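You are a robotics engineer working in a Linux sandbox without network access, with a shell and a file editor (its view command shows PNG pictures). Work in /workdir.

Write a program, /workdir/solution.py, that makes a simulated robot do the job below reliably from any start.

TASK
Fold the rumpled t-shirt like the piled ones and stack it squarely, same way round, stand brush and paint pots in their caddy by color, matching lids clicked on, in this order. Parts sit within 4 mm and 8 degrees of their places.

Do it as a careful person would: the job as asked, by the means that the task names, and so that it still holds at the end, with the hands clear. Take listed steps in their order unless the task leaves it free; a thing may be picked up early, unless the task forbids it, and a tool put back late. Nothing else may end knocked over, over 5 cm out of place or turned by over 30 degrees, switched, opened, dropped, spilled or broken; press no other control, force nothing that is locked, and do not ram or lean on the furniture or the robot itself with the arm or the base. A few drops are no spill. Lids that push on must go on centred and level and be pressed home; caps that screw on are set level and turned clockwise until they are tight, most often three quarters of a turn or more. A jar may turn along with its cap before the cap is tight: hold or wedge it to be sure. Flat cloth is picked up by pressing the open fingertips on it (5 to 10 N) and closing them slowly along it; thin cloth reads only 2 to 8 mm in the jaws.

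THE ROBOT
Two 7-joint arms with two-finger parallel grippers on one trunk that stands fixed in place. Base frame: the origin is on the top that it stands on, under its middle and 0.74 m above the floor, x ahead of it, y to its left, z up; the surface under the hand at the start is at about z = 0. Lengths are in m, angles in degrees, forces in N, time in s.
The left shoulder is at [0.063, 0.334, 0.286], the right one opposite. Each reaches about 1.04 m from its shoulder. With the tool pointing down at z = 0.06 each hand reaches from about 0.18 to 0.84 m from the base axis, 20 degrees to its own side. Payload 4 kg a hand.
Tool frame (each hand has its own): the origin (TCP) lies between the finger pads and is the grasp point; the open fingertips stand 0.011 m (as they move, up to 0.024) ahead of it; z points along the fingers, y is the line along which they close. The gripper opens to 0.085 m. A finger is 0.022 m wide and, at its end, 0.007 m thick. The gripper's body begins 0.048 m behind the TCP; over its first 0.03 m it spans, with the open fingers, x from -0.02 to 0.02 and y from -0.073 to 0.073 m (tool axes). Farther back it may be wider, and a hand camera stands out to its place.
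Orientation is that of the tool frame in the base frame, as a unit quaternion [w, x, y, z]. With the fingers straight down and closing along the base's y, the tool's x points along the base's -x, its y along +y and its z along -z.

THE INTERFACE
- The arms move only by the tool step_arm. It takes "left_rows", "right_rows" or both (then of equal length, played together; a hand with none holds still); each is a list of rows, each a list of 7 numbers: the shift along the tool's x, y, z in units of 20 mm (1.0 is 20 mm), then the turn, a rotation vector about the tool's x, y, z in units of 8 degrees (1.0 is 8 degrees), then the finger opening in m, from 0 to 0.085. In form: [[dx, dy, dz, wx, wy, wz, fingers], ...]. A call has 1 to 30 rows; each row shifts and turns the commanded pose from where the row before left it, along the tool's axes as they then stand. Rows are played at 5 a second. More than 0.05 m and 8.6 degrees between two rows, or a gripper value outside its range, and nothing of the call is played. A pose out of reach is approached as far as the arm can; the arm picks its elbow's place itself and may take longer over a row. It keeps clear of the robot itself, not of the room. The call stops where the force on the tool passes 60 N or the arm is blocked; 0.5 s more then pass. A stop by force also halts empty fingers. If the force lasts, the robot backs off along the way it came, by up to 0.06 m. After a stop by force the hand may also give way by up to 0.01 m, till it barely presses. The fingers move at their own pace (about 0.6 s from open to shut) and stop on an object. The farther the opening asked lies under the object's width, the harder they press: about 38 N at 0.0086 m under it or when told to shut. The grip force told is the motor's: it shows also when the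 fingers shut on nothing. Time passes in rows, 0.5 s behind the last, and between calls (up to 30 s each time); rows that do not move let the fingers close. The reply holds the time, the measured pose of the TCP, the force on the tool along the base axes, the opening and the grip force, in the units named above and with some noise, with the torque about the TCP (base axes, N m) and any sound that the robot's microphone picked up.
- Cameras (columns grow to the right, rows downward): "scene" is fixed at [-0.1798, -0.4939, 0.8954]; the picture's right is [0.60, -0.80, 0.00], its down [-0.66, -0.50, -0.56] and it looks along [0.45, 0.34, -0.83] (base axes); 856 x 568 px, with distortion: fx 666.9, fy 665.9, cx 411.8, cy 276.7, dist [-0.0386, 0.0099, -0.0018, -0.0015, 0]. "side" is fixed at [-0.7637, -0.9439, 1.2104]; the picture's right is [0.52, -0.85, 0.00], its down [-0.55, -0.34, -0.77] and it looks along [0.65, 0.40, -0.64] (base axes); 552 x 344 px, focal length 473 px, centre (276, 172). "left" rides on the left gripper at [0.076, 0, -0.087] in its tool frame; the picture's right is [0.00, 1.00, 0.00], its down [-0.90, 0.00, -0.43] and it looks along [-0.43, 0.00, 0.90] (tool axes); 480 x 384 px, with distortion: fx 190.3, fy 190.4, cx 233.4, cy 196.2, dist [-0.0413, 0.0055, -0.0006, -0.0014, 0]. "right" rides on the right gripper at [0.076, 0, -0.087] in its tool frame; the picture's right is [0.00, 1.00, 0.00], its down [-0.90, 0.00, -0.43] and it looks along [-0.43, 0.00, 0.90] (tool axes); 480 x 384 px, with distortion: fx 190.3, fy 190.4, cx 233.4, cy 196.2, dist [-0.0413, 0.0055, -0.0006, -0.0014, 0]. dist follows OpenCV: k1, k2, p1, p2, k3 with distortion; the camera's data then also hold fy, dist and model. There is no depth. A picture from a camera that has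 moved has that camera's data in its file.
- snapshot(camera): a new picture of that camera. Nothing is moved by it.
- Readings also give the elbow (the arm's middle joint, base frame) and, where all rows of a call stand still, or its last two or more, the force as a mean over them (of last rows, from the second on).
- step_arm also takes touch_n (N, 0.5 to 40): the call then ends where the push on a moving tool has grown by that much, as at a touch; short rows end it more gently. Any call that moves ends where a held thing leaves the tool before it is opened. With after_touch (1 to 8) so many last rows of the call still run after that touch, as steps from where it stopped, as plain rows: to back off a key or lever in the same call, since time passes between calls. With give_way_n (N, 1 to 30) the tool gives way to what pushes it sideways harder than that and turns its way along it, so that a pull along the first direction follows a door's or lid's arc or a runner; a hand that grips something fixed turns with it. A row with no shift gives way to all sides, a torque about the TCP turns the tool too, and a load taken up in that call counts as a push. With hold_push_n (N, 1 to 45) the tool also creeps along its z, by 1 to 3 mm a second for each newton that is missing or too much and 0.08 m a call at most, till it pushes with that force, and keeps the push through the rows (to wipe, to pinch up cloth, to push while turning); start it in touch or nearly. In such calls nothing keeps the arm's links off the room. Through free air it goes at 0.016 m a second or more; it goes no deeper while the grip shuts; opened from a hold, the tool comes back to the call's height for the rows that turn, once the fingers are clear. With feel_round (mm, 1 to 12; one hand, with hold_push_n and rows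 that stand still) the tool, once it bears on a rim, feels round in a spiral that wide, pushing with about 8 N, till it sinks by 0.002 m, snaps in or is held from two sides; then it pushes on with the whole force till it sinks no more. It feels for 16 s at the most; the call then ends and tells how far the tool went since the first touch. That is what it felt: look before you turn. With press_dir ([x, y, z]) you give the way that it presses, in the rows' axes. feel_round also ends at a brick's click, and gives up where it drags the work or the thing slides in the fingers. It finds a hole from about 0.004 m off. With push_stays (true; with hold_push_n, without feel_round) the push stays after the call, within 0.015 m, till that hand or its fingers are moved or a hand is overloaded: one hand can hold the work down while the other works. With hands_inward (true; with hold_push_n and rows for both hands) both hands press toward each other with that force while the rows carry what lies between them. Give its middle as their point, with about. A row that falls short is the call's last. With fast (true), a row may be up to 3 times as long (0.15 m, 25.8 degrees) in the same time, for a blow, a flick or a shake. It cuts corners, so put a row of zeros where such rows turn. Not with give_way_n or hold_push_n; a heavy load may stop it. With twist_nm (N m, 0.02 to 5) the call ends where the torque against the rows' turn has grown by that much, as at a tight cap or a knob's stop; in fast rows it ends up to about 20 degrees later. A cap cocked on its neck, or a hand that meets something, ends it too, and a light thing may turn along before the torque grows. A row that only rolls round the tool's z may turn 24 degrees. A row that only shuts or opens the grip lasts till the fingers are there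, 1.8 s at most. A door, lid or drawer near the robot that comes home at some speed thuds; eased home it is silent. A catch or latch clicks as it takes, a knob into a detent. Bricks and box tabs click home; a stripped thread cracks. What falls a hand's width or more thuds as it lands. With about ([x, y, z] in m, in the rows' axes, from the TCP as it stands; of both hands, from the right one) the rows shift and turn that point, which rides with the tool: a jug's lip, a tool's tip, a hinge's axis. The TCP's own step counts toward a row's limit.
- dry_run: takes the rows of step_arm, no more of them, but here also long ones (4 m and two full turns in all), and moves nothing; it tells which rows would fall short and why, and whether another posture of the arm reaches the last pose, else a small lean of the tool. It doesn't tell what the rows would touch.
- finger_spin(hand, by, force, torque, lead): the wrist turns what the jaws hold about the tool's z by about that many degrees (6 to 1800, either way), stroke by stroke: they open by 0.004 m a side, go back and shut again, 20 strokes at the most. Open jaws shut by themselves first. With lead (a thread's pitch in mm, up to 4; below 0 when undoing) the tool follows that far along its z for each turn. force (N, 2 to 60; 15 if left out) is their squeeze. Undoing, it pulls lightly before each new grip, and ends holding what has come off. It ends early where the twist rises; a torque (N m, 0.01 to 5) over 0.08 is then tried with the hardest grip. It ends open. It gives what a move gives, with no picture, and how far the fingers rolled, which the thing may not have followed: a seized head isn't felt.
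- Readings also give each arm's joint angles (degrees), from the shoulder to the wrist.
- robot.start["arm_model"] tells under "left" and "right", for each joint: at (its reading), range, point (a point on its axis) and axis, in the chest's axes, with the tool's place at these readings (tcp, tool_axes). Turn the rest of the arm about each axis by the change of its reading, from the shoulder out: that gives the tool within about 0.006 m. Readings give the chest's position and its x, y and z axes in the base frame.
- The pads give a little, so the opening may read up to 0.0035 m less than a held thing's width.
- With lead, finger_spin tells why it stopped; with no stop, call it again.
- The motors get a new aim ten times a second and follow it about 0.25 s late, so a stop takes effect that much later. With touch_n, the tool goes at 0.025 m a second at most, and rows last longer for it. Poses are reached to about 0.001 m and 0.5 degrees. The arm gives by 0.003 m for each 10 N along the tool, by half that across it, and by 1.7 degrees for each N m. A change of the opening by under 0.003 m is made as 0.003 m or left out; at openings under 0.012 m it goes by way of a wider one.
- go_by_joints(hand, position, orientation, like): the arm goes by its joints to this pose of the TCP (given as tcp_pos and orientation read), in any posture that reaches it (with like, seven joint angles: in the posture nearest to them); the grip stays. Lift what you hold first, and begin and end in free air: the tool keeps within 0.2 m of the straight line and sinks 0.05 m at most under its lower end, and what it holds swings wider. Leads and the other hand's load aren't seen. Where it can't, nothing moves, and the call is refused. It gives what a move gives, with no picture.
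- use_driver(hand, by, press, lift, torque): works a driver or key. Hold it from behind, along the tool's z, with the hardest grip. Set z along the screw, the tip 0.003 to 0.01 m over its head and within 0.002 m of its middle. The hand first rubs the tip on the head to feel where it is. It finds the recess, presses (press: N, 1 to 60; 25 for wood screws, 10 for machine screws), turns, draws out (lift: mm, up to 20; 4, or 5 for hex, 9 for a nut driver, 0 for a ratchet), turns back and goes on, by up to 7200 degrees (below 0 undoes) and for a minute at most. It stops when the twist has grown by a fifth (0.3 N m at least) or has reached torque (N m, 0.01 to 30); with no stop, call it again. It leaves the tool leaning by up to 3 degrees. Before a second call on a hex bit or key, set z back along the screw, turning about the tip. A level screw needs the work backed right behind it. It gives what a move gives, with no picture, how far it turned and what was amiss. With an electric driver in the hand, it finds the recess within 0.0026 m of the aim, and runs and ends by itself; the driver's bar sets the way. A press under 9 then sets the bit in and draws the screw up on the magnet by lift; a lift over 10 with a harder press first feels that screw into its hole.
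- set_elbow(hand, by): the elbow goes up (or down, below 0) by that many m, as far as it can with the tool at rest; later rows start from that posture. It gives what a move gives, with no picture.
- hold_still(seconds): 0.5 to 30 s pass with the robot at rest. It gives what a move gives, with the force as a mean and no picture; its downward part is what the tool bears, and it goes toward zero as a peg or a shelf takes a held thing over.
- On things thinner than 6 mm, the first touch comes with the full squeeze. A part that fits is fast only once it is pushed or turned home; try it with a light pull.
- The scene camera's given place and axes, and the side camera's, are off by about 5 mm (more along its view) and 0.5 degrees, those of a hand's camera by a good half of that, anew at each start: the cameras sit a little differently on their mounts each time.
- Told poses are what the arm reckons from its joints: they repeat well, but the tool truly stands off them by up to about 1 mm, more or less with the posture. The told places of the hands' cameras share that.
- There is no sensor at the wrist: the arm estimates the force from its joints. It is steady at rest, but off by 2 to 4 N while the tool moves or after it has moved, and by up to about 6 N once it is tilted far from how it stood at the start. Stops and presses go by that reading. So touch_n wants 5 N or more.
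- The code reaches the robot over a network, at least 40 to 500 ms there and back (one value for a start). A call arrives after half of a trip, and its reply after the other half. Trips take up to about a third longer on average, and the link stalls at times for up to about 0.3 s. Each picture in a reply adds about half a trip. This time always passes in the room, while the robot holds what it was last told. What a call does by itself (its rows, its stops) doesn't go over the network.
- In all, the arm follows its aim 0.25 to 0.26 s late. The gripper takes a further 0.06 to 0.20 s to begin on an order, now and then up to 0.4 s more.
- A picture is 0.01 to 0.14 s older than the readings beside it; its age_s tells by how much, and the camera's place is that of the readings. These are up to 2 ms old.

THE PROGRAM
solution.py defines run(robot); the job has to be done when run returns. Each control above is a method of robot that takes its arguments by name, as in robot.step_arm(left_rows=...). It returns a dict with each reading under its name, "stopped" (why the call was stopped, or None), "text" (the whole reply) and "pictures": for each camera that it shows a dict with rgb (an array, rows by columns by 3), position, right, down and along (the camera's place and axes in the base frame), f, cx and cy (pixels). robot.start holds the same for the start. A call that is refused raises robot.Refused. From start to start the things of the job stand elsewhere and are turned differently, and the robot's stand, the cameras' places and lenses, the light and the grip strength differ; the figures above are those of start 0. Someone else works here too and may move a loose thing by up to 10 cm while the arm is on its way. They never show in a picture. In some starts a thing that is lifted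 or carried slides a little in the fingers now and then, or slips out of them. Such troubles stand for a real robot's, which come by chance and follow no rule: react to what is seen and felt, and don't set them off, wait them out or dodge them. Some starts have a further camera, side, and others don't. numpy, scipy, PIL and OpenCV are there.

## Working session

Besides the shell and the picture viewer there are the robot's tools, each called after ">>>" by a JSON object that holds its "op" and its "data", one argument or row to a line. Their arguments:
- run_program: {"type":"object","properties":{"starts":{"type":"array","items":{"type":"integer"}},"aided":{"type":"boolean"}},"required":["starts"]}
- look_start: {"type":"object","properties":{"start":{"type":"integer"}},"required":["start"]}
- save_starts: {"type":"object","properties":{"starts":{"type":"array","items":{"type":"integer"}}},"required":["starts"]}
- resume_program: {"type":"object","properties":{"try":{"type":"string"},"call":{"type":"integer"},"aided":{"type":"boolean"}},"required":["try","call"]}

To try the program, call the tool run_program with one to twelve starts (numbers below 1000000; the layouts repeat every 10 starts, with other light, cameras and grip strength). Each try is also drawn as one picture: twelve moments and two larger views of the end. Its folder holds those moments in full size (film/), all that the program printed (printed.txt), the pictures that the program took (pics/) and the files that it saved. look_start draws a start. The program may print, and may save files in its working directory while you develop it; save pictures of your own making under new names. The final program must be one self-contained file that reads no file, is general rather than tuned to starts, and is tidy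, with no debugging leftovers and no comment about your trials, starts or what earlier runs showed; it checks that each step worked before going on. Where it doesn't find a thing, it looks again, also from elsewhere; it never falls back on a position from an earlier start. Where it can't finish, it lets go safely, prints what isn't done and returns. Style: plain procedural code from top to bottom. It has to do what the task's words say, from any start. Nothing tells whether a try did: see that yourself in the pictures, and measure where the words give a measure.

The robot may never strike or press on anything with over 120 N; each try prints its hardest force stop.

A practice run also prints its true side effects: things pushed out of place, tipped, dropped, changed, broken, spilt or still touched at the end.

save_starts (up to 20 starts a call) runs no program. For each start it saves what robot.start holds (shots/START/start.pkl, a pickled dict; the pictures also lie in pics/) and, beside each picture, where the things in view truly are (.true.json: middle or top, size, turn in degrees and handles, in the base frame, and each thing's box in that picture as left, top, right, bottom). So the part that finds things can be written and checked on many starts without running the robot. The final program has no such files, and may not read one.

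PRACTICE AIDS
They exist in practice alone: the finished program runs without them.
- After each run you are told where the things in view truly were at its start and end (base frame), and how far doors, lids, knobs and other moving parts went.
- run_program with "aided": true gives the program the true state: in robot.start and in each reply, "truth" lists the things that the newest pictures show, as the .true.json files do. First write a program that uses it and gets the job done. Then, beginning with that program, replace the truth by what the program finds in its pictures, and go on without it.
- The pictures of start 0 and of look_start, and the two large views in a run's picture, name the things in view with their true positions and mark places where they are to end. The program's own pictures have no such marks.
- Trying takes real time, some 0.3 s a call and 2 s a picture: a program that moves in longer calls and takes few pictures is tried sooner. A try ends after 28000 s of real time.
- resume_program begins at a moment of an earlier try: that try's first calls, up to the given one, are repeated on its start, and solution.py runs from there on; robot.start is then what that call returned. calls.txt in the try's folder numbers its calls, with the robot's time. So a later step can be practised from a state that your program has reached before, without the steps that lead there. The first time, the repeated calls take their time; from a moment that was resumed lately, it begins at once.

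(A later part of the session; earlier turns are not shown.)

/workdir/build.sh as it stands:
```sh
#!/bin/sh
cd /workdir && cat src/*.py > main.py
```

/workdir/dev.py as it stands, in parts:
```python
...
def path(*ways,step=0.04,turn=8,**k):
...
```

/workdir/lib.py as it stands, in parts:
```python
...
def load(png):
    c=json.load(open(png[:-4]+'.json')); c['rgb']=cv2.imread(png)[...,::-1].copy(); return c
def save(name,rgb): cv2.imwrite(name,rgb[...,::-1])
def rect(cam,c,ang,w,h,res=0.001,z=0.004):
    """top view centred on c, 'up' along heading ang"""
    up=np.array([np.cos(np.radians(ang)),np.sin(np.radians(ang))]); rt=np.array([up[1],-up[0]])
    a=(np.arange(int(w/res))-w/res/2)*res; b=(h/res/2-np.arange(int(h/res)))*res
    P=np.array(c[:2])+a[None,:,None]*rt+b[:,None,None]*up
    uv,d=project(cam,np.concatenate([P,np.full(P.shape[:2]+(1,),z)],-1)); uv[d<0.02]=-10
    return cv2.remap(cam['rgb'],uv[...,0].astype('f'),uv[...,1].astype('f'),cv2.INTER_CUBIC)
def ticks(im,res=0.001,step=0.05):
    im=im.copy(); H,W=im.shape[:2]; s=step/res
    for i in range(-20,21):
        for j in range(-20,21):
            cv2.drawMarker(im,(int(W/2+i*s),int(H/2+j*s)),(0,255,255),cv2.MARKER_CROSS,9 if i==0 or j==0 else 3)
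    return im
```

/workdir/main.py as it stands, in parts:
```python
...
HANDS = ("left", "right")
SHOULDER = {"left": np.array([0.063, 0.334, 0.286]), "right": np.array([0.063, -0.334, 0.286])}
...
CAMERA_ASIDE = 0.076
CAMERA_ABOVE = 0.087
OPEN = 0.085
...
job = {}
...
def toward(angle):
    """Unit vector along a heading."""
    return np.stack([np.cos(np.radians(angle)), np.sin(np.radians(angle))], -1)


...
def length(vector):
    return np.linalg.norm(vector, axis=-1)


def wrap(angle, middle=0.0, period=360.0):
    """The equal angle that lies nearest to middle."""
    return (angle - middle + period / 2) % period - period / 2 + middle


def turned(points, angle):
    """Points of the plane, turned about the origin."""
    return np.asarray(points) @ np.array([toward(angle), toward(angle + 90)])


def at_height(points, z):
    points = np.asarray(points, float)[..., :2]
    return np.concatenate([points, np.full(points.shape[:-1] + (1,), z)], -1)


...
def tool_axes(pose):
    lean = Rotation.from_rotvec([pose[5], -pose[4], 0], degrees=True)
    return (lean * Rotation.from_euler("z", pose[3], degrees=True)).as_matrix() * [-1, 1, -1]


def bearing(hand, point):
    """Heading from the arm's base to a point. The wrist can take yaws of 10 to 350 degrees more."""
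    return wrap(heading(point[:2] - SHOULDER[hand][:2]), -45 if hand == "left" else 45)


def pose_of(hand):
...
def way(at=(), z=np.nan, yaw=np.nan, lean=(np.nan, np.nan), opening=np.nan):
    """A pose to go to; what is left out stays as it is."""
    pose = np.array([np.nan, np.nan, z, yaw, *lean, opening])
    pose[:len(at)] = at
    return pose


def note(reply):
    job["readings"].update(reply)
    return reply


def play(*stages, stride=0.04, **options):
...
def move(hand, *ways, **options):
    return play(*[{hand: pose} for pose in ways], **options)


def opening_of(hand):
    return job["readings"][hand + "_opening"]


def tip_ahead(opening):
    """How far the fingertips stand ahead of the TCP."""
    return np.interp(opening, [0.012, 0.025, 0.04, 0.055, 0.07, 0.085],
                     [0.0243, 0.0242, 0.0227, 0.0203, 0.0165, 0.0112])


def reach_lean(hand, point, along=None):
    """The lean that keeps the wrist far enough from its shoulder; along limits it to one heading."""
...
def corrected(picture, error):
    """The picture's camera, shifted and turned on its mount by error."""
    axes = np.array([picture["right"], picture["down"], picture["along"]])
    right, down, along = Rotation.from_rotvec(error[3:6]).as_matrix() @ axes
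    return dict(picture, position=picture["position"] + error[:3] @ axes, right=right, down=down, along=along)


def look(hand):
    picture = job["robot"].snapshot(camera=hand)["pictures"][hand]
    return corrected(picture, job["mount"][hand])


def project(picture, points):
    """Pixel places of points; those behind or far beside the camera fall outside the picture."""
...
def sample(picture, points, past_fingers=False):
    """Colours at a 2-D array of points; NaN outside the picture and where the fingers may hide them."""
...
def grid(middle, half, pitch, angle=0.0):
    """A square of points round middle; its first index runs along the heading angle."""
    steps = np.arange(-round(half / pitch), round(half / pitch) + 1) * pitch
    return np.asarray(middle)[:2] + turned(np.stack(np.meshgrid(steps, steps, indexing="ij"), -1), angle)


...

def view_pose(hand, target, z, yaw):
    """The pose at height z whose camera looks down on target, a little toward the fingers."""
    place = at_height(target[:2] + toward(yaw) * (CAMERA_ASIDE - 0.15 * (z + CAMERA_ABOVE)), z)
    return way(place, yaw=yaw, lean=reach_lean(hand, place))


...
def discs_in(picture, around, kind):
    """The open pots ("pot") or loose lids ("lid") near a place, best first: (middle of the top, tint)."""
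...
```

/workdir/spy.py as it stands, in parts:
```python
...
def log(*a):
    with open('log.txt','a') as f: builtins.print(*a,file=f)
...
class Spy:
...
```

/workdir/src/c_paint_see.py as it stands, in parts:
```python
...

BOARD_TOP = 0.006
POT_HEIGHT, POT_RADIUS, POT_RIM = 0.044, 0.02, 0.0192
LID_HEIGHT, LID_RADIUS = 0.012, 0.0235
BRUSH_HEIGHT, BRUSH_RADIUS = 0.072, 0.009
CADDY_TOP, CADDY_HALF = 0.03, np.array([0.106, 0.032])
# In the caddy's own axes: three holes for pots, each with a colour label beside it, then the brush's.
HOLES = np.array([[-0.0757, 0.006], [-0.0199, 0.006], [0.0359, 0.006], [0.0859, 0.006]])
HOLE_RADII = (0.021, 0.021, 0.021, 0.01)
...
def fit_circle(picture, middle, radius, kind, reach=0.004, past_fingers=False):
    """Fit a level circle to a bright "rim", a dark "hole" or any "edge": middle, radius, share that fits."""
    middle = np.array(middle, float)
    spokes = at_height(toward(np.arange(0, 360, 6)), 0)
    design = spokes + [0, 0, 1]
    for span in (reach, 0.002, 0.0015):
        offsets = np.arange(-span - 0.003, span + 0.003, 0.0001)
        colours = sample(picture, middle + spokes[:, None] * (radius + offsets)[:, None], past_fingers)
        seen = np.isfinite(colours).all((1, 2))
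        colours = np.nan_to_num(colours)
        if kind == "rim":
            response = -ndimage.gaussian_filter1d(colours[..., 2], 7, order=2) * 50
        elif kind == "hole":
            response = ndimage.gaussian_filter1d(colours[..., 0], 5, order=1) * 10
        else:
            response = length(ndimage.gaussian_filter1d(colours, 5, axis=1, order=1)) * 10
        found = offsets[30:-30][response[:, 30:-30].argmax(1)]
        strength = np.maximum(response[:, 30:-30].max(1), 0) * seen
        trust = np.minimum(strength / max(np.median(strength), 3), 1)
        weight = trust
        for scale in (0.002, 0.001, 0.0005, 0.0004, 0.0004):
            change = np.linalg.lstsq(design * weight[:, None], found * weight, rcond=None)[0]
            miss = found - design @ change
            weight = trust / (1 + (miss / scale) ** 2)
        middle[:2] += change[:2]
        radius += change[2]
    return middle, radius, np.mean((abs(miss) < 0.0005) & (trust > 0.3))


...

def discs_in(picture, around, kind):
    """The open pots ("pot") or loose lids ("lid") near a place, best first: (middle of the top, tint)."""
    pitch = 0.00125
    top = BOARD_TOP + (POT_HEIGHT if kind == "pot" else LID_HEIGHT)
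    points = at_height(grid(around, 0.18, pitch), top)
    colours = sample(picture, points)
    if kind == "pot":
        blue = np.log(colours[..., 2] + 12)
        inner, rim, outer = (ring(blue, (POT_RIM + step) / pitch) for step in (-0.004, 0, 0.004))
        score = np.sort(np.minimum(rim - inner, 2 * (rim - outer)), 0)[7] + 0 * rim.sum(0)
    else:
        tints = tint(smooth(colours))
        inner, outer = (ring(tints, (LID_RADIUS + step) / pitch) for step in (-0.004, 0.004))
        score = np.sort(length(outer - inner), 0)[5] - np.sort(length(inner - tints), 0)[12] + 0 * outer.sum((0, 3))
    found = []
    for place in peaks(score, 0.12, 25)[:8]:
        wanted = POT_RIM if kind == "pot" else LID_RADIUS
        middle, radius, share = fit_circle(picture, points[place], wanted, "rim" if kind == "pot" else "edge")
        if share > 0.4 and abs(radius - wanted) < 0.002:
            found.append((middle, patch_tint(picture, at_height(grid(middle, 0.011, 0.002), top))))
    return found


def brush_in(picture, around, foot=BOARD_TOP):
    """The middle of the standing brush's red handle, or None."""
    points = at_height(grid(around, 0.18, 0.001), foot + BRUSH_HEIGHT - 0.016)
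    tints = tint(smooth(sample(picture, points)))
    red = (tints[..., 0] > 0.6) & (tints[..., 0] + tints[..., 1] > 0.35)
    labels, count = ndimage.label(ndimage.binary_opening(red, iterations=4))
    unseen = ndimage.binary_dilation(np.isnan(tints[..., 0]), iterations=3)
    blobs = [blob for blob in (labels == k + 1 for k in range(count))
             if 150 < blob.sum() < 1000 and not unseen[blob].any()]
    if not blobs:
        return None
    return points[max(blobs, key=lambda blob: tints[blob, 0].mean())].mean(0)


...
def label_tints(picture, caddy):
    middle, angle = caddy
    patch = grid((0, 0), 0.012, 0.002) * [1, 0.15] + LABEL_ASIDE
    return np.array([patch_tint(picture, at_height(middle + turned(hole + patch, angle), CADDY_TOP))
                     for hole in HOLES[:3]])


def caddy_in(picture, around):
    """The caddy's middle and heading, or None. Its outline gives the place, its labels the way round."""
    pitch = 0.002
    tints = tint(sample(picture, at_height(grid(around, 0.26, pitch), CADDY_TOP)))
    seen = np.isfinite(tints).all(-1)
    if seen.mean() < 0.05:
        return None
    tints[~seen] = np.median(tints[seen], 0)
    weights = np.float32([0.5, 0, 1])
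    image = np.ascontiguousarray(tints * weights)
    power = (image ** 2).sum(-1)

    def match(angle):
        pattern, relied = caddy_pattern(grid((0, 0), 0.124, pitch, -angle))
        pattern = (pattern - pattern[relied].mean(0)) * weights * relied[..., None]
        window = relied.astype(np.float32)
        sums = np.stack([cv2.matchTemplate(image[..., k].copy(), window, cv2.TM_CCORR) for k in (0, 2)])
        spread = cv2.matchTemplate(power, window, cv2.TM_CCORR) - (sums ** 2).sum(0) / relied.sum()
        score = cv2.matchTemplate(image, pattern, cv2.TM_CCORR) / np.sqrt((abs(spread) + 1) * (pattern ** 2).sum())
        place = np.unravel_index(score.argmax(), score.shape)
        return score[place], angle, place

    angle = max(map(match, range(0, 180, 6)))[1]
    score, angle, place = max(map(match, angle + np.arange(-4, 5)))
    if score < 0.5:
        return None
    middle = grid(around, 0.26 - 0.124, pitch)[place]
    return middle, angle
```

View /workdir/v/m.png

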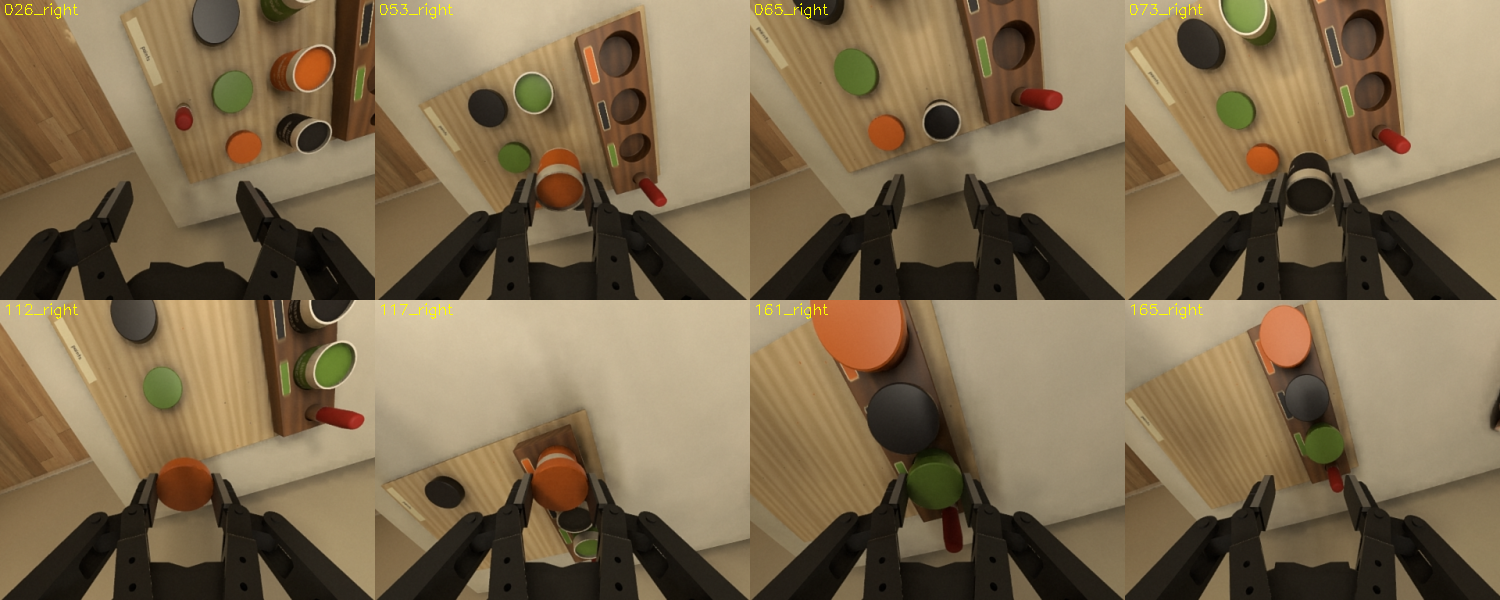

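```bash
cd /workdir && cat > t5.py <<'EOF'
from lib import *
import main as M, glob
o=[]
for s,n,c in ((0,'065',[0.415,-0.486]),(3,None,[0.415,-0.556]),(6,None,[0.45,-0.521])):
    fs=sorted(glob.glob(f'runs/015_start{s}/pics/*right.png'))
    for f in (fs[4],fs[18]):
        p=M.corrected(load(f),np.zeros(6))
        o.append(ticks(rect(p,c,45,0.1,0.1,0.0005,0.05),0.0005,0.02))
        print(s,f[-13:],[m.round(4) for m,t in M.discs_in(p,np.array(c),'pot')])
save('v/m.png',np.hstack(o))
EOF
python3 t5.py
```

```text
0 009_right.png [array([ 0.3666, -0.4377,  0.05  ]), array([ 0.4182, -0.4895,  0.05  ]), array([ 0.315 , -0.3862,  0.05  ])]
0 060_right.png []
3 009_right.png [array([ 0.3615, -0.5036,  0.05  ]), array([ 0.3108, -0.4523,  0.05  ])]
3 057_right.png []
6 009_right.png [array([ 0.4477, -0.5201,  0.05  ]), array([ 0.3983, -0.47  ,  0.05  ]), array([ 0.3488, -0.4198,  0.05  ])]
6 059_right.png []
```

View /workdir/v/m.png

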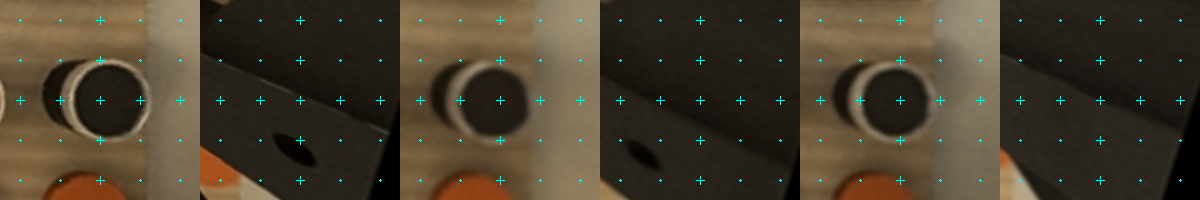

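```bash
cd /workdir && sed -i 's/(fs\[4\],fs\[18\])/(fs[19],fs[20])/' t5.py && python3 t5.py
```

```text
0 065_right.png [array([ 0.4268, -0.49  ,  0.05  ])]
0 073_right.png []
3 062_right.png [array([ 0.4225, -0.5568,  0.05  ])]
3 069_right.png []
6 064_right.png [array([ 0.4721, -0.5203,  0.05  ])]
6 072_right.png []
```

View /workdir/v/m.png

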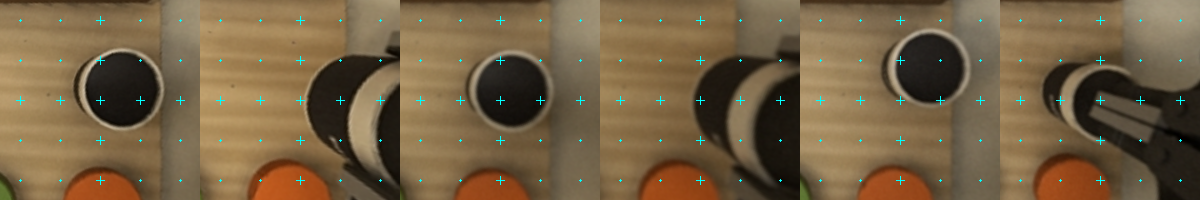

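```bash
cd /workdir && python3 - <<'EOF'
s=open('src/a_core.py').read()
s=s.replace('''def note(reply):
    job["readings"].update(reply)
    return reply
''','''def note(reply):
    job["readings"].update(reply)
    job["sounds"] += [line for line in reply["text"].splitlines() if line.startswith("heard")]
    return reply
''')
s=s.replace('''def opening_of(hand):''','''def push(hand, force, seconds, **options):
    """Press straight down with a force."""
    rows = [[0, 0, 0, 0, 0, 0, job["opening"][hand]]] * round(5 * seconds)
    down = (-tool_axes(pose_of(hand))[2]).tolist()
    note(job["robot"].step_arm(**{hand + "_rows": rows}, hold_push_n=force, press_dir=down, **options))


def opening_of(hand):''')
s=s.replace('''def view_pose(hand, target, z, yaw):
    """The pose at height z whose camera looks down on target, a little toward the fingers."""
    place = at_height(target[:2] + toward(yaw) * (CAMERA_ASIDE - 0.15 * (z + CAMERA_ABOVE)), z)
    return way(place, yaw=yaw, lean=reach_lean(hand, place))
''','''def view_pose(hand, target, z, yaw, slant=0.15):
    """The pose at height z whose camera looks down on target, by slant toward the fingers."""
    place = at_height(target[:2] + toward(yaw) * (CAMERA_ASIDE - slant * (z + CAMERA_ABOVE)), z)
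    return way(place, yaw=yaw, lean=reach_lean(hand, place))


def distance_to_line(points, start, end):
    span = end - start
    share = np.clip((points - start) @ span / max(span @ span, 1e-9), 0, 1)
    return length(points - start - np.multiply.outer(share, span))
''')
open('src/a_core.py','w').write(s)
s=open('src/c_paint_see.py').read()
s=s.replace('''    """Fit a level circle to a bright "rim", a dark "hole" or any "edge": middle, radius, share that fits."""
    middle = np.array(middle, float)
    spokes = at_height(toward(np.arange(0, 360, 6)), 0)
    design = spokes + [0, 0, 1]
''','''    """Fit a level circle to a "pot"'s rim, a "hole" or a "lid"'s outline: middle, radius, share that fits."""
    middle = np.array(middle, float)
    spokes = at_height(toward(np.arange(0, 360, 6)), 0)
    design = spokes + [0, 0, 1]
    # Where a lid's side faces the camera, its outline is its lower edge.
    lower = np.outer(spokes @ (picture["position"] - middle) > radius, [0, 0, LID_HEIGHT * (kind == "lid")])
''')
s=s.replace("colours = sample(picture, middle + spokes[:, None] * (radius + offsets)[:, None], past_fingers)","points = (middle - lower)[:, None] + spokes[:, None] * (radius + offsets)[:, None]\n        colours = sample(picture, points, past_fingers)")
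s=s.replace('if kind == "rim":','if kind == "pot":').replace('wanted, "rim" if kind == "pot" else "edge")','wanted, kind)')
s=s.replace('''BOARD_TOP = 0.006
POT_HEIGHT, POT_RADIUS, POT_RIM = 0.044, 0.02, 0.0192
LID_HEIGHT, LID_RADIUS = 0.012, 0.0235
BRUSH_HEIGHT, BRUSH_RADIUS = 0.072, 0.009
CADDY_TOP,''','''BOARD_TOP = 0.006
HEIGHT = {"brush": 0.072, "pot": 0.044, "lid": 0.012}
RADIUS = {"brush": 0.009, "pot": 0.02, "lid": 0.0235}
SEEN_RADIUS = {"pot": 0.0192, "lid": 0.0235}
SEAT = {"brush": 0.01, "pot": 0.012, "lid": 0.049}
CADDY_TOP,''')
s=s.replace('LID_HEIGHT * (kind','HEIGHT["lid"] * (kind').replace('(POT_HEIGHT if kind == "pot" else LID_HEIGHT)','HEIGHT[kind]').replace('BRUSH_HEIGHT','HEIGHT["brush"]')
s=s.replace('(POT_RIM + step)','(wanted + step)').replace('(LID_RADIUS + step)','(wanted + step)').replace('        wanted = POT_RIM if kind == "pot" else LID_RADIUS\n','').replace("    pitch = 0.00125\n","    pitch, wanted = 0.00125, SEEN_RADIUS[kind]\n")
s=s.replace('''def discs_in(picture, around, kind):
    """The open pots ("pot") or loose lids ("lid") near a place, best first: (middle of the top, tint)."""''','''def discs_in(picture, around, kind, foot=BOARD_TOP):
    """The open pots or the lids near a place, best first: (middle of the top, tint)."""''').replace("top = BOARD_TOP + HEIGHT[kind]","top = foot + HEIGHT[kind]")
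s=s.replace('''    return points[max(blobs, key=lambda blob: tints[blob, 0].mean())].mean(0)''','''    return points[max(blobs, key=lambda blob: tints[blob, 0].mean())].mean(0) + [0, 0, 0.016]''').replace("The middle of the standing brush's red handle","The middle of the top of the standing brush's red handle")
s=s.replace('''"""The caddy's middle and heading, or None. Its outline gives the place, its labels the way round."""''','''"""The middle of the caddy's outline and its heading up to half a turn, or None."""''')
s=s.replace('''    middle = grid(around, 0.26 - 0.124, pitch)[place]
    return middle, angle
''','''    return grid(around, 0.26 - 0.124, pitch)[place], angle


def holes_of(caddy):
    return at_height(caddy[0] + turned(HOLES, caddy[1]), CADDY_TOP)


def holes_in(picture, caddy):
    """The caddy's empty holes that show clearly, by their number."""
    fits = [fit_circle(picture, hole, radius, "hole", 0.007) for hole, radius in zip(holes_of(caddy), HOLE_RADII)]
    return {number: middle for number, (middle, radius, share) in enumerate(fits)
            if share > 0.65 and abs(radius - HOLE_RADII[number]) < 0.0012}
''')
open('src/c_paint_see.py','w').write(s)
EOF
cat > src/d_paint_do.py <<'EOF'


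# ---------------------------------------------------------------- brush, pots and lids

PAINT_HAND = "right"
CLOSE_VIEW, WIDE_VIEW = 0.135, 0.26
GRIP_DEPTH = {"brush": 0.022, "pot": 0.017, "lid": 0.0105}
CARRY_FOOT = 0.069


def paint_yaw(point):
    """A yaw that keeps the camera on the arm's side and the fingers beside the caddy's row."""
    out = bearing(PAINT_HAND, point)
    if job["caddy"] is None:
        return out + 270
    along = wrap(job["caddy"][1], out + 270, 180)
    return min(np.clip(out + 310, along - 20, along + 20), out + 338)


def paint_view(target, z, yaw=None, slant=0.15):
    yaw = paint_yaw(target) if yaw is None else yaw
    now = pose_of(PAINT_HAND)
    rise = [way(z=CLOSE_VIEW)] if now[2] < CLOSE_VIEW - 0.01 else []
    move(PAINT_HAND, *rise, view_pose(PAINT_HAND, target, z, yaw, slant))
    return look(PAINT_HAND)


def search_places(first):
    """Where to look: at first, then round it on the sides that face the robot, all within easy reach."""
    out = bearing(PAINT_HAND, first)
    places = [first[:2] + turned(step, out) for step in ((0, 0), (-0.03, -0.13), (-0.03, 0.13), (-0.12, 0.0))]
    return places + [first[:2] + turned(step, out) for step in ((-0.05, 0.26), (-0.12, -0.22))]


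def find_caddy():
    """Look for the caddy, and return a picture taken from over it."""
    known = job["caddy"]
    first = SHOULDER[PAINT_HAND][:2] + 0.32 * toward(-20) if known is None else known[0]
    tries = [(place, WIDE_VIEW) for place in search_places(first)]
    for around, z in ([] if known is None else [(first, 0.17)]) + tries:
        for _ in range(3):
            picture = paint_view(around, z)
            caddy = caddy_in(picture, around)
            if caddy is None:
                break
            if z < WIDE_VIEW and length(caddy[0] - around) < 0.025:
                if known is not None:
                    job["caddy"] = caddy[0], wrap(caddy[1], known[1], 180)
                    return picture
                caddy = max(caddy, (caddy[0], caddy[1] + 180), key=lambda each: len(holes_in(picture, each)))
                if len(holes_in(picture, caddy)) >= 3:
                    job["caddy"] = caddy
                    return picture
                break
            around, z = caddy[0], 0.17
    raise RuntimeError("the caddy is not to be seen")


def calibrate_camera():
    """Find how the hand's camera sits on its mount, from views of the caddy's holes at three yaws."""
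    for _ in range(3):
        find_caddy()
        middle, angle = job["caddy"]
        last = paint_yaw(middle)
        pictures = [paint_view(middle, 0.16, last - turn) for turn in (200, 100, 0)]
        marks = [(view, number, project(picture, hole)) for view, picture in enumerate(pictures)
                 for number, hole in holes_in(picture, job["caddy"]).items()]

        def misses(guess):
            holes = holes_of((guess[6:8], np.degrees(guess[8])))
            cameras = [corrected(picture, guess) for picture in pictures]
            pixels = [project(cameras[view], holes[number]) - pixel for view, number, pixel in marks]
            return np.r_[np.ravel(pixels) / 0.3, guess[:3] / 0.003, guess[3:6] / 0.005]

        fit = least_squares(misses, np.r_[np.zeros(6), middle, np.radians(angle)], x_scale=0.001, loss="soft_l1")
        if len(marks) >= 8 and np.sqrt(np.mean(fit.fun ** 2)) < 2:
            job["mount"][PAINT_HAND] = job["mount"][PAINT_HAND] + fit.x[:6]
            job["caddy"] = fit.x[6:8], np.degrees(fit.x[8])
            job["labels"] = label_tints(corrected(pictures[-1], fit.x), job["caddy"])
            if np.isfinite(job["labels"]).all():
                return
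    raise RuntimeError("the caddy's holes and labels cannot be made out")


def hole_for(colour):
    """The number of the hole whose label has the nearest hue."""
    return int(length((job["labels"] - colour) * [1, 1, 0.5]).argmin())


def loose_things(picture, around, kind):
    """Things of a kind that show outside the caddy: (middle of the top, number of their hole)."""
    if kind == "brush":
        found = [(top, 3) for top in [brush_in(picture, around)] if top is not None]
    else:
        found = [(top, hole_for(colour)) for top, colour in discs_in(picture, around, kind)]
    seated = project(picture, at_height(holes_of(job["caddy"]), SEAT["pot"] + HEIGHT["pot"]))
    return [(top, number) for top, number in found
            if (abs(turned(top[:2] - job["caddy"][0], -job["caddy"][1])) > CADDY_HALF).any()
            and (kind != "lid" or length(seated - project(picture, top)).min() > 12)]


def find_thing(kind, number):
    """Look for a loose thing till it shows from close above: its top's middle, and the picture."""
    tries = [(job["last seen"][kind, number], CLOSE_VIEW)] if (kind, number) in job["last seen"] else []
    beside_caddy = job["caddy"][0] + turned((0, -0.11), job["caddy"][1])
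    for around, z in tries + [(place, WIDE_VIEW) for place in search_places(beside_caddy)]:
        for _ in range(4):
            picture = paint_view(around, z)
            found = loose_things(picture, around, kind)
            job["last seen"].update({(kind, each): top for top, each in reversed(found)})
            if all(each != number for _, each in found):
                break
            top = job["last seen"][kind, number]
            if z < WIDE_VIEW and length(top[:2] - around[:2]) < (0.004 if kind == "brush" else 0.015):
                return top, picture
            around, z = top, CLOSE_VIEW
    raise RuntimeError(f"a {kind} is not to be seen")


def grip_yaw(picture, top, kind):
    """The yaw that leaves the fingers most room among the neighbours."""
    neighbours = [(other[:2], RADIUS[each]) for each in HEIGHT for other, _ in loose_things(picture, top, each)
                  if length(other[:2] - top[:2]) > 0.025 and (each != "lid" or kind == "lid")]
    neighbours += [(hole[:2], 0.034) for hole in holes_of(job["caddy"])]
    usual = paint_yaw(top)

    def merit(yaw):
        side = toward(yaw + 90) * (RADIUS[kind] + 0.02)
        room = min(distance_to_line(other, top[:2] - side, top[:2] + side) - radius for other, radius in neighbours)
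        return min(room, 0.016) - 1e-5 * abs(yaw - usual)

    return max([usual, *(bearing(PAINT_HAND, top) + np.arange(170, 341, 5))], key=merit)


def holding(kind):
    return abs(opening_of(PAINT_HAND) + 0.001 - 2 * RADIUS[kind]) < 0.004


def let_go(kind):
    move(PAINT_HAND, way(opening=2 * RADIUS[kind] + 0.011))
    move(PAINT_HAND, way(z=max(pose_of(PAINT_HAND)[2] + 0.02, CLOSE_VIEW)))


def fit_near_fingers(kind, top):
    """Where a pot's or lid's top, expected near the fingers, is seen to be; None if it is not."""
    picture = look(PAINT_HAND)
    middle, radius, share = fit_circle(picture, top, SEEN_RADIUS[kind], kind, 0.007, past_fingers=True)
    if share < 0.4 or abs(radius / SEEN_RADIUS[kind] - 1) > 0.15:
        return None
    return picture["position"] + (middle - picture["position"]) * SEEN_RADIUS[kind] / radius


def take(kind, number):
    """Grip a loose thing by its top. Returns where its top is in the tool's axes, or None."""
    top, picture = find_thing(kind, number)
    yaw = grip_yaw(picture, top, kind)
    lean = reach_lean(PAINT_HAND, top, yaw)
    axes = tool_axes(way(yaw=yaw, lean=lean))
    place = top - axes[:, 2] * tip_ahead(2 * RADIUS[kind]) + [0, 0, 0.011 * abs(axes[2, 0]) - GRIP_DEPTH[kind]]
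    move(PAINT_HAND, way(place[:2], yaw=yaw, lean=lean, opening=2 * RADIUS[kind] + 0.016),
         way(z=place[2] + GRIP_DEPTH[kind] + 0.008))
    if not move(PAINT_HAND, way(place), stride=0.005, touch_n=9):
        move(PAINT_HAND, way(z=CLOSE_VIEW))
        return None
    move(PAINT_HAND, way(place, opening=0))
    if not holding(kind):
        let_go(kind)
        return None
    now = pose_of(PAINT_HAND)
    return (top - now[:3]) @ tool_axes(now) * [1, 0, 1]


def carry(kind, held, target, foot):
    """Bring the held thing, level and just over what stands about, to target with its foot at a height."""
    now = pose_of(PAINT_HAND)
    yaw = paint_yaw(target)
    lean = turned(now[4:6], yaw - now[3])
    reach = tool_axes(way(yaw=yaw, lean=lean)) @ held - [0, 0, HEIGHT[kind]]
    place = at_height(target, foot) - reach
    passes_brush = kind != "brush" and distance_to_line(holes_of(job["caddy"])[3, :2], now[:2], place[:2]) < 0.042
    over = (SEAT["brush"] + HEIGHT["brush"] + 0.01 if passes_brush else CARRY_FOOT) - reach[2]
    move(PAINT_HAND, way(z=max(over, now[2])), way(place[:2], yaw=yaw, lean=lean), way(place), stride=0.02)
    return holding(kind)


def foot_height(kind, held):
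    now = pose_of(PAINT_HAND)
    return now[2] + (tool_axes(now) @ held)[2] - HEIGHT[kind]


def hover(kind, held, target):
    """Hold the thing just over target, allowing for a slip. Returns how it is held, or None if it is lost."""
    if not carry(kind, held, target, target[2] + 0.014):
        return None
    now = pose_of(PAINT_HAND)
    seen = None if kind == "brush" else fit_near_fingers(kind, now[:3] + tool_axes(now) @ held)
    if seen is not None:
        slipped = (seen - now[:3]) @ tool_axes(now) * [1, 0, 1]
        if abs(slipped[0] - held[0]) > 0.002:
            held = slipped
    place = at_height(target, target[2] + 0.008 + HEIGHT[kind]) - tool_axes(now) @ held
    move(PAINT_HAND, way(place))
    return held if holding(kind) else None


def lower(by):
    now = pose_of(PAINT_HAND)
    move(PAINT_HAND, way(z=now[2] - by), stride=0.003, touch_n=7)


def put_back(kind, number, held):
    """Stand the held thing where it was taken from, to take it anew."""
    if holding(kind) and carry(kind, held, job["last seen"][kind, number], BOARD_TOP + 0.012):
        lower(0.022)
    let_go(kind)


def target_for(kind, number):
    """The middle of the hole that a thing goes in, or of the rim that a lid goes on; None if it is covered."""
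    for attempt in range(2):
        hole = holes_of(job["caddy"])[number]
        picture = paint_view(hole, CLOSE_VIEW, slant=0.25 if number == 3 else 0.15)
        if kind == "lid":
            rims = [top for top, colour in discs_in(picture, hole, "pot", SEAT["pot"])
                    if length(top[:2] - hole[:2]) < 0.008 and hole_for(colour) == number]
        else:
            rims = [middle for each, middle in holes_in(picture, job["caddy"]).items() if each == number]
        if rims:
            return rims[0]
        if attempt == 0:
            find_caddy()
    return None


def is_seated(kind, number):
    """Whether the thing is seen at its place in the caddy."""
    picture = find_caddy()
    hole = holes_of(job["caddy"])[number]
    if kind == "brush":
        top = brush_in(paint_view(hole, CLOSE_VIEW + 0.02, slant=0.25), hole, SEAT[kind])
        return top is not None and length(top[:2] - hole[:2]) < 0.008
    return any(length(top[:2] - hole[:2]) < 0.006 and hole_for(colour) == number
               for top, colour in discs_in(picture, hole, kind, SEAT[kind]))


def stand_in_caddy(kind, number):
    for _ in range(6):
        target = target_for(kind, number)
        held = None if target is None else take(kind, number)
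        if held is not None:
            held = hover(kind, held, target)
            if held is not None:
                lower(0.034)
                if foot_height(kind, held) > CADDY_TOP - 0.008:
                    push(PAINT_HAND, 10, 1, feel_round=5)
            if held is not None and foot_height(kind, held) > CADDY_TOP - 0.008:
                put_back(kind, number, held)
            else:
                let_go(kind)
        if is_seated(kind, number):
            return
    raise RuntimeError(f"a {kind} does not go into its hole")


def snapped():
    return any("snap" in sound or "click" in sound for sound in job["sounds"])


def click_lid_on(number):
    for _ in range(6):
        target = target_for("lid", number)
        held = None if target is None else take("lid", number)
        job["sounds"].clear()
        if held is not None:
            held = hover("lid", held, target)
            if held is not None:
                lower(0.016)
                if foot_height("lid", held) > SEAT["lid"] - 0.004:
                    push(PAINT_HAND, 28, 2)
                if not snapped() and foot_height("lid", held) > SEAT["lid"] + 0.002:
                    push(PAINT_HAND, 30, 1, feel_round=3)
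            if held is not None and not snapped() and abs(foot_height("lid", held) - SEAT["lid"]) > 0.004:
                put_back("lid", number, held)
            else:
                let_go("lid")
        if is_seated("lid", number) and (snapped() or press_lid(number)):
            return
    raise RuntimeError("a lid does not click on")


def press_lid(number):
    """Press a lid that lies on its pot home with the shut fingertips. Tells whether it is down."""
    hole = holes_of(job["caddy"])[number]
    home = SEAT["lid"] + HEIGHT["lid"] + tip_ahead(0)
    move(PAINT_HAND, way(hole[:2], yaw=paint_yaw(hole), lean=(0, 0), opening=0), way(z=home + 0.018))
    lower(0.022)
    push(PAINT_HAND, 36, 2.5)
    down = snapped() or abs(pose_of(PAINT_HAND)[2] - home) < 0.002
    move(PAINT_HAND, way(z=CLOSE_VIEW), way(opening=OPEN))
    return down


def fill_caddy():
    calibrate_camera()
    stand_in_caddy("brush", 3)
    for number in range(3):
        stand_in_caddy("pot", number)


def close_pots():
    for number in range(3):
        click_lid_on(number)
EOF
./build.sh
cat >> spy.py <<'EOF'
def trace(M,*names):
    import functools
    for n in names:
        def mk(f,n):
            def g(*a,**k):
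                r=f(*a,**k)
                sh=lambda x: '<pic>' if isinstance(x,dict) else f'<{x.shape}>' if isinstance(x,np.ndarray) and x.size>12 else '('+', '.join(map(sh,x))+')' if isinstance(x,(tuple,list)) else f'{x:.4f}' if isinstance(x,float) else str(x).replace('\n','')
                log(n.upper(),*map(sh,a),'->',sh(r)); return r
            return g
        setattr(M,n,mk(getattr(M,n),n))
EOF
cat > solution.py <<'EOF'
import sys; sys.path.insert(0,'/workdir')
import main as M
from main import *
from spy import *
trace(M,'take','hover','fit_near_fingers','is_seated','target_for','press_lid','put_back','caddy_in','find_thing','grip_yaw')
def run(robot):
    robot=Spy(robot); h='right'
    job.update(robot=robot,readings=dict(robot.start),opening={h:OPEN for h in HANDS},mount={h:np.zeros(6) for h in HANDS},sounds=[],caddy=None)
    job['last seen']={}
    move(h,way([0.33,-0.42,0.28],yaw=45))
    try:
        fill_caddy(); log('MOUNT',job['mount'],job['labels']); close_pots(); print('done')
    except RuntimeError as e: print(e)
EOF
```

```text
(no output)
```

>>> {"op": "run_program", "data": {
  "starts": [1,2,4,5],
  "aided": true
}}

```text
start 1: the program ran to its end; ended at 150 s after 122 calls; force stops 0; side effects: none; picture: runs/016_start1/film.png
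truly, at the start (base frame, m): purple t-shirt middle [0.104, -0.134, 0.032], its own corners (two of the hem, then the upper outer ends) [[0.059, -0.216, 0.004], [0.127, -0.165, 0.001], [0.207, -0.132, 0.003], [0.017, -0.099, 0.009]], the middle of its top edge [0.129, -0.047, 0.01], 22% lying open; orange paint pot middle [0.329, -0.47, 0.028], turned -45.0 degrees; black paint pot middle [0.38, -0.521, 0.028], turned -45.0 degrees; green paint pot middle [0.278, -0.419, 0.028], turned -45.0 degrees; stencil brush middle [0.237, -0.562, 0.042], turned -45.0 degrees; orange pot lid middle [0.334, -0.572, 0.012], turned -45.0 degrees; black pot lid middle [0.227, -0.465, 0.012], turned -45.0 degrees; green pot lid middle [0.281, -0.518, 0.012], turned -45.0 degrees; paint caddy middle [0.392, -0.407, 0.018], turned -45.0 degrees; paint board middle [0.322, -0.477, 0.003], turned -45.0 degrees; orange napkin middle [0.701, -0.183, 0.014], its own corners [[0.766, -0.192, 0.001], [0.746, -0.101, 0.004], [0.598, -0.202, 0.001], [0.738, -0.294, 0.001]], 34% lying open
truly, at the end (base frame, m): purple t-shirt middle [0.104, -0.134, 0.032], its own corners (two of the hem, then the upper outer ends) [[0.059, -0.216, 0.004], [0.127, -0.165, 0.001], [0.207, -0.132, 0.003], [0.017, -0.099, 0.009]], the middle of its top edge [0.129, -0.047, 0.01], 22% lying open; orange paint pot middle [0.342, -0.349, 0.034], turned -33.0 degrees; black paint pot middle [0.38, -0.521, 0.028], turned -45.0 degrees; green paint pot middle [0.278, -0.419, 0.028], turned -45.0 degrees; stencil brush middle [0.458, -0.463, 0.046], turned 95.0 degrees; orange pot lid middle [0.334, -0.572, 0.012], turned -45.0 degrees; black pot lid middle [0.227, -0.465, 0.012], turned -45.0 degrees; green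 pot lid middle [0.281, -0.518, 0.012], turned -45.0 degrees; paint caddy middle [0.393, -0.407, 0.018], turned -45.0 degrees; paint board middle [0.322, -0.477, 0.003], turned -45.0 degrees; orange napkin middle [0.701, -0.183, 0.014], its own corners [[0.766, -0.192, 0.001], [0.746, -0.101, 0.004], [0.598, -0.202, 0.001], [0.738, -0.294, 0.001]], 34% lying open
a pot does not go into its hole

start 2: the program ran to its end; ended at 97 s after 89 calls; force stops 0; side effects: none; picture: runs/016_start2/film.png
truly, at the start (base frame, m): purple t-shirt middle [0.069, -0.169, 0.032], its own corners (two of the hem, then the upper outer ends) [[0.023, -0.251, 0.004], [0.091, -0.201, 0.001], [0.172, -0.167, 0.003], [-0.018, -0.134, 0.009]], the middle of its top edge [0.094, -0.082, 0.01], 22% lying open; orange paint pot middle [0.293, -0.506, 0.028], turned -45.0 degrees; black paint pot middle [0.344, -0.556, 0.028], turned -45.0 degrees; green paint pot middle [0.243, -0.455, 0.028], turned -45.0 degrees; stencil brush middle [0.202, -0.598, 0.042], turned -45.0 degrees; orange pot lid middle [0.299, -0.607, 0.012], turned -45.0 degrees; black pot lid middle [0.192, -0.5, 0.012], turned -45.0 degrees; green pot lid middle [0.245, -0.554, 0.012], turned -45.0 degrees; orange napkin middle [0.666, -0.219, 0.014], its own corners [[0.731, -0.228, 0.001], [0.711, -0.136, 0.004], [0.562, -0.237, 0.001], [0.702, -0.329, 0.001]], 34% lying open; paint board middle [0.286, -0.513, 0.003], turned -45.0 degrees
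truly, at the end (base frame, m): purple t-shirt middle [0.069, -0.169, 0.032], its own corners (two of the hem, then the upper outer ends) [[0.023, -0.251, 0.004], [0.091, -0.201, 0.001], [0.172, -0.167, 0.003], [-0.018, -0.134, 0.009]], the middle of its top edge [0.094, -0.082, 0.01], 22% lying open; orange paint pot middle [0.293, -0.506, 0.028], turned -45.0 degrees; black paint pot middle [0.344, -0.556, 0.028], turned -45.0 degrees; green paint pot middle [0.243, -0.455, 0.028], turned -45.0 degrees; stencil brush middle [0.421, -0.497, 0.046], turned 96.0 degrees; orange pot lid middle [0.299, -0.607, 0.012], turned -45.0 degrees; black pot lid middle [0.192, -0.5, 0.012], turned -45.0 degrees; green pot lid middle [0.245, -0.554, 0.012], turned -45.0 degrees; paint caddy middle [0.356, -0.441, 0.018], turned -45.0 degrees; paint board middle [0.286, -0.513, 0.003], turned -45.0 degrees; orange napkin middle [0.666, -0.219, 0.014], its own corners [[0.731, -0.228, 0.001], [0.711, -0.136, 0.004], [0.562, -0.237, 0.001], [0.702, -0.329, 0.001]], 34% lying open
a brush does not go into its hole

start 4: the program ran to its end; ended at 192 s after 164 calls; force stops 0; side effects: none; picture: runs/016_start4/film.png
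truly, at the start (base frame, m): purple t-shirt middle [0.14, -0.169, 0.032], its own corners (two of the hem, then the upper outer ends) [[0.094, -0.251, 0.004], [0.162, -0.201, 0.001], [0.242, -0.167, 0.003], [0.052, -0.134, 0.009]], the middle of its top edge [0.165, -0.082, 0.01], 22% lying open; orange paint pot middle [0.364, -0.506, 0.028], turned -45.0 degrees; black paint pot middle [0.415, -0.556, 0.028], turned -45.0 degrees; green paint pot middle [0.313, -0.455, 0.028], turned -45.0 degrees; stencil brush middle [0.272, -0.598, 0.042], turned -45.0 degrees; orange pot lid middle [0.37, -0.607, 0.012], turned -45.0 degrees; black pot lid middle [0.262, -0.5, 0.012], turned -45.0 degrees; green pot lid middle [0.316, -0.554, 0.012], turned -45.0 degrees; paint caddy middle [0.428, -0.442, 0.018], turned -45.0 degrees; paint board middle [0.357, -0.513, 0.003], turned -45.0 degrees; orange napkin middle [0.737, -0.219, 0.014], its own corners [[0.801, -0.228, 0.001], [0.782, -0.136, 0.004], [0.633, -0.237, 0.001], [0.773, -0.329, 0.001]], 34% lying open
truly, at the end (base frame, m): purple t-shirt middle [0.14, -0.169, 0.032], its own corners (two of the hem, then the upper outer ends) [[0.094, -0.251, 0.004], [0.162, -0.201, 0.001], [0.242, -0.167, 0.003], [0.052, -0.134, 0.009]], the middle of its top edge [0.165, -0.082, 0.01], 22% lying open; orange paint pot middle [0.379, -0.385, 0.034], turned -40.0 degrees; black paint pot middle [0.415, -0.557, 0.028], turned -45.0 degrees; green paint pot middle [0.313, -0.455, 0.028], turned -45.0 degrees; stencil brush middle [0.494, -0.497, 0.046], turned 95.0 degrees; orange pot lid middle [0.37, -0.607, 0.012], turned -45.0 degrees; black pot lid middle [0.262, -0.5, 0.012], turned -45.0 degrees; green pot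 lid middle [0.316, -0.554, 0.012], turned -45.0 degrees; paint board middle [0.357, -0.513, 0.003], turned -45.0 degrees; paint caddy middle [0.428, -0.442, 0.018], turned -45.0 degrees; orange napkin middle [0.737, -0.219, 0.014], its own corners [[0.801, -0.228, 0.001], [0.782, -0.136, 0.004], [0.633, -0.237, 0.001], [0.773, -0.329, 0.001]], 34% lying open
the caddy is not to be seen

start 5: the program ran to its end; ended at 159 s after 90 calls; force stops 0; side effects: none; picture: runs/016_start5/film.png
truly, at the start (base frame, m): purple t-shirt middle [0.14, -0.099, 0.032], its own corners (two of the hem, then the upper outer ends) [[0.094, -0.18, 0.004], [0.162, -0.13, 0.001], [0.242, -0.096, 0.003], [0.052, -0.063, 0.009]], the middle of its top edge [0.165, -0.012, 0.01], 22% lying open; orange paint pot middle [0.364, -0.435, 0.028], turned -45.0 degrees; black paint pot middle [0.415, -0.486, 0.028], turned -45.0 degrees; green paint pot middle [0.313, -0.384, 0.028], turned -45.0 degrees; stencil brush middle [0.272, -0.527, 0.042], turned -45.0 degrees; orange pot lid middle [0.37, -0.537, 0.012], turned -45.0 degrees; black pot lid middle [0.262, -0.429, 0.012], turned -45.0 degrees; green pot lid middle [0.316, -0.483, 0.012], turned -45.0 degrees; paint board middle [0.357, -0.442, 0.003], turned -45.0 degrees; paint caddy middle [0.428, -0.371, 0.018], turned -45.0 degrees
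truly, at the end (base frame, m): purple t-shirt middle [0.14, -0.099, 0.032], its own corners (two of the hem, then the upper outer ends) [[0.094, -0.18, 0.004], [0.162, -0.13, 0.001], [0.242, -0.096, 0.003], [0.052, -0.063, 0.009]], the middle of its top edge [0.165, -0.012, 0.01], 22% lying open; orange paint pot middle [0.375, -0.313, 0.034], turned -27.0 degrees; black paint pot middle [0.415, -0.486, 0.028], turned -45.0 degrees; green paint pot middle [0.313, -0.384, 0.028], turned -45.0 degrees; stencil brush middle [0.49, -0.428, 0.046], turned -43.0 degrees; orange pot lid middle [0.37, -0.537, 0.012], turned -45.0 degrees; black pot lid middle [0.262, -0.429, 0.012], turned -45.0 degrees; green pot lid middle [0.316, -0.483, 0.012], turned -45.0 degrees; paint board middle [0.357, -0.442, 0.003], turned -45.0 degrees; paint caddy middle [0.425, -0.371, 0.018], turned -45.0 degrees
the caddy is not to be seen
```

```bash
cd /workdir && for s in 1 2 5; do echo == $s; grep -E "^[A-Z]|STOP" runs/016_start$s/log.txt | cut -c1-170 | sed 's/(right hand): the force on the tool changed.*//' | head -24; done
```

```text
== 1
CADDY_IN <pic> [ 0.3637 -0.4434] -> ([ 0.3957 -0.4094], 135)
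CADDY_IN <pic> [ 0.3957 -0.4094] -> ([ 0.3997 -0.4074], 135)
TARGET_FOR brush 3 -> [ 0.458  -0.4632  0.03  ]
FIND_THING brush 3 -> ([ 0.236  -0.5623  0.078 ], <pic>)
GRIP_YAW <pic> [ 0.236  -0.5623  0.078 ] brush -> 154.8884
TAKE brush 3 -> [ 0.0001 -0.      0.0018]
HOVER brush [ 0.0001 -0.      0.0018] [ 0.458  -0.4632  0.03  ] -> [ 0.0001 -0.      0.0018]
#23 t=44.1 rt=60 {'touch_n': 7} r[0.4588, -0.4637, 0.0838] F[-1.2, 0.9, 0.2] o=0.0168/39.7 STOP stopped in row 12 
CADDY_IN <pic> [ 0.3925 -0.4067] -> ([ 0.3985 -0.4127], 135)
IS_SEATED brush 3 -> True
TARGET_FOR pot 0 -> [ 0.3434 -0.3491  0.03  ]
FIND_THING pot 0 -> ([ 0.3293 -0.4709  0.05  ], <pic>)
GRIP_YAW <pic> [ 0.3293 -0.4709  0.05  ] pot -> 295.0000
TAKE pot 0 -> [ 0.0001 -0.      0.0061]
FIT_NEAR_FINGERS pot [ 0.3426 -0.3489  0.0869] -> [ 0.3428 -0.3491  0.0867]
HOVER pot [ 0.0001 -0.      0.0061] [ 0.3434 -0.3491  0.03  ] -> [ 0.0001 -0.      0.0061]
#42 t=67.1 rt=89 {'touch_n': 7} r[0.3433, -0.3494, 0.0622] F[0.3, 1.2, 0.4] o=0.04/39.6 STOP stopped in row 12 
CADDY_IN <pic> [ 0.3985 -0.4127] -> ([ 0.4165 -0.4307], 135)
CADDY_IN <pic> [ 0.4165 -0.4307] -> ([ 0.4185 -0.4327], 135)
IS_SEATED pot 0 -> False
CADDY_IN <pic> [ 0.4185 -0.4327] -> None
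CADDY_IN <pic> [ 0.4185 -0.4327] -> None
CADDY_IN <pic> [ 0.3548 -0.55  ] -> None
CADDY_IN <pic> [ 0.4244 -0.2994] -> ([ 0.4004 -0.4074], 135)
== 2
CADDY_IN <pic> [ 0.3637 -0.4434] -> None
CADDY_IN <pic> [ 0.291  -0.5553] -> None
CADDY_IN <pic> [ 0.38  -0.311] -> None
CADDY_IN <pic> [ 0.2509 -0.4024] -> ([ 0.3589 -0.4424], 135)
CADDY_IN <pic> [ 0.3589 -0.4424] -> ([ 0.3629 -0.4384], 135)
TARGET_FOR brush 3 -> [ 0.4225 -0.4982  0.03  ]
FIND_THING brush 3 -> ([ 0.2005 -0.5968  0.078 ], <pic>)
GRIP_YAW <pic> [ 0.2005 -0.5968  0.078 ] brush -> 154.6128
TAKE brush 3 -> [-0.0008 -0.      0.0029]
HOVER brush [-0.0008 -0.      0.0029] [ 0.4225 -0.4982  0.03  ] -> [-0.0008 -0.      0.0029]
#29 t=51.6 rt=69 {'touch_n': 7} r[0.4218, -0.4978, 0.0837] F[1.1, -0.5, 2.4] o=0.0169/21.9 STOP stopped in row 12 
CADDY_IN <pic> [ 0.3573 -0.4415] -> ([ 0.3633 -0.4475], 135)
IS_SEATED brush 3 -> False
CADDY_IN <pic> [ 0.3633 -0.4475] -> ([ 0.3633 -0.4475], 135)
TARGET_FOR brush 3 -> None
CADDY_IN <pic> [ 0.3633 -0.4475] -> ([ 0.3633 -0.4475], 135)
IS_SEATED brush 3 -> False
CADDY_IN <pic> [ 0.3633 -0.4475] -> ([ 0.3633 -0.4475], 135)
TARGET_FOR brush 3 -> None
CADDY_IN <pic> [ 0.3633 -0.4475] -> ([ 0.3633 -0.4475], 135)
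IS_SEATED brush 3 -> False
CADDY_IN <pic> [ 0.3633 -0.4475] -> ([ 0.3633 -0.4475], 135)
TARGET_FOR brush 3 -> None
CADDY_IN <pic> [ 0.3633 -0.4475] -> ([ 0.3633 -0.4475], 135)
== 5
CADDY_IN <pic> [ 0.3637 -0.4434] -> ([ 0.4277 -0.3674], 136)
CADDY_IN <pic> [ 0.4277 -0.3674] -> ([ 0.4317 -0.3654], 135)
TARGET_FOR brush 3 -> [ 0.4923 -0.4278  0.03  ]
FIND_THING brush 3 -> ([ 0.2715 -0.5272  0.078 ], <pic>)
GRIP_YAW <pic> [ 0.2715 -0.5272  0.078 ] brush -> 295.1771
TAKE brush 3 -> [ 0.0003 -0.      0.0019]
HOVER brush [ 0.0003 -0.      0.0019] [ 0.4923 -0.4278  0.03  ] -> [ 0.0003 -0.      0.0019]
#23 t=45.4 rt=57 {'touch_n': 7} r[0.4919, -0.4291, 0.084] F[1.5, -0.3, 1.3] o=0.0168/44.7 STOP stopped in row 12 
CADDY_IN <pic> [ 0.4273 -0.371 ] -> ([ 0.4273 -0.371 ], 135)
IS_SEATED brush 3 -> True
TARGET_FOR pot 0 -> [ 0.3778 -0.3134  0.03  ]
FIND_THING pot 0 -> ([ 0.3636 -0.4352  0.05  ], <pic>)
GRIP_YAW <pic> [ 0.3636 -0.4352  0.05  ] pot -> 295.0000
TAKE pot 0 -> [-0.0001 -0.      0.0064]
FIT_NEAR_FINGERS pot [ 0.3776 -0.314   0.087 ] -> [ 0.3688 -0.3072  0.0985]
HOVER pot [-0.0001 -0.      0.0064] [ 0.3778 -0.3134  0.03  ] -> [ 0.0109 -0.     -0.0051]
#42 t=70.7 rt=85 {'touch_n': 7} r[0.3864, -0.3215, 0.0801] F[1.5, -2.7, 0.3] o=0.04/44.6 STOP stopped in row 2 
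#45 t=92.4 rt=117 {'touch_n': 7} r[0.3696, -0.4458, 0.0563] F[0.4, -0.6, 2.5] o=0.04/44.7 STOP stopped in row 2 
PUT_BACK pot 0 [ 0.0109 -0.     -0.0051] -> None
CADDY_IN <pic> [ 0.4273 -0.371 ] -> None
CADDY_IN <pic> [ 0.4273 -0.371 ] -> ([ 0.4333 -0.377 ], 135)
CADDY_IN <pic> [ 0.4333 -0.377 ] -> None
CADDY_IN <pic> [ 0.3843 -0.4973] -> None
CADDY_IN <pic> [ 0.4106 -0.2386] -> ([ 0.4146 -0.3526], 135)
```

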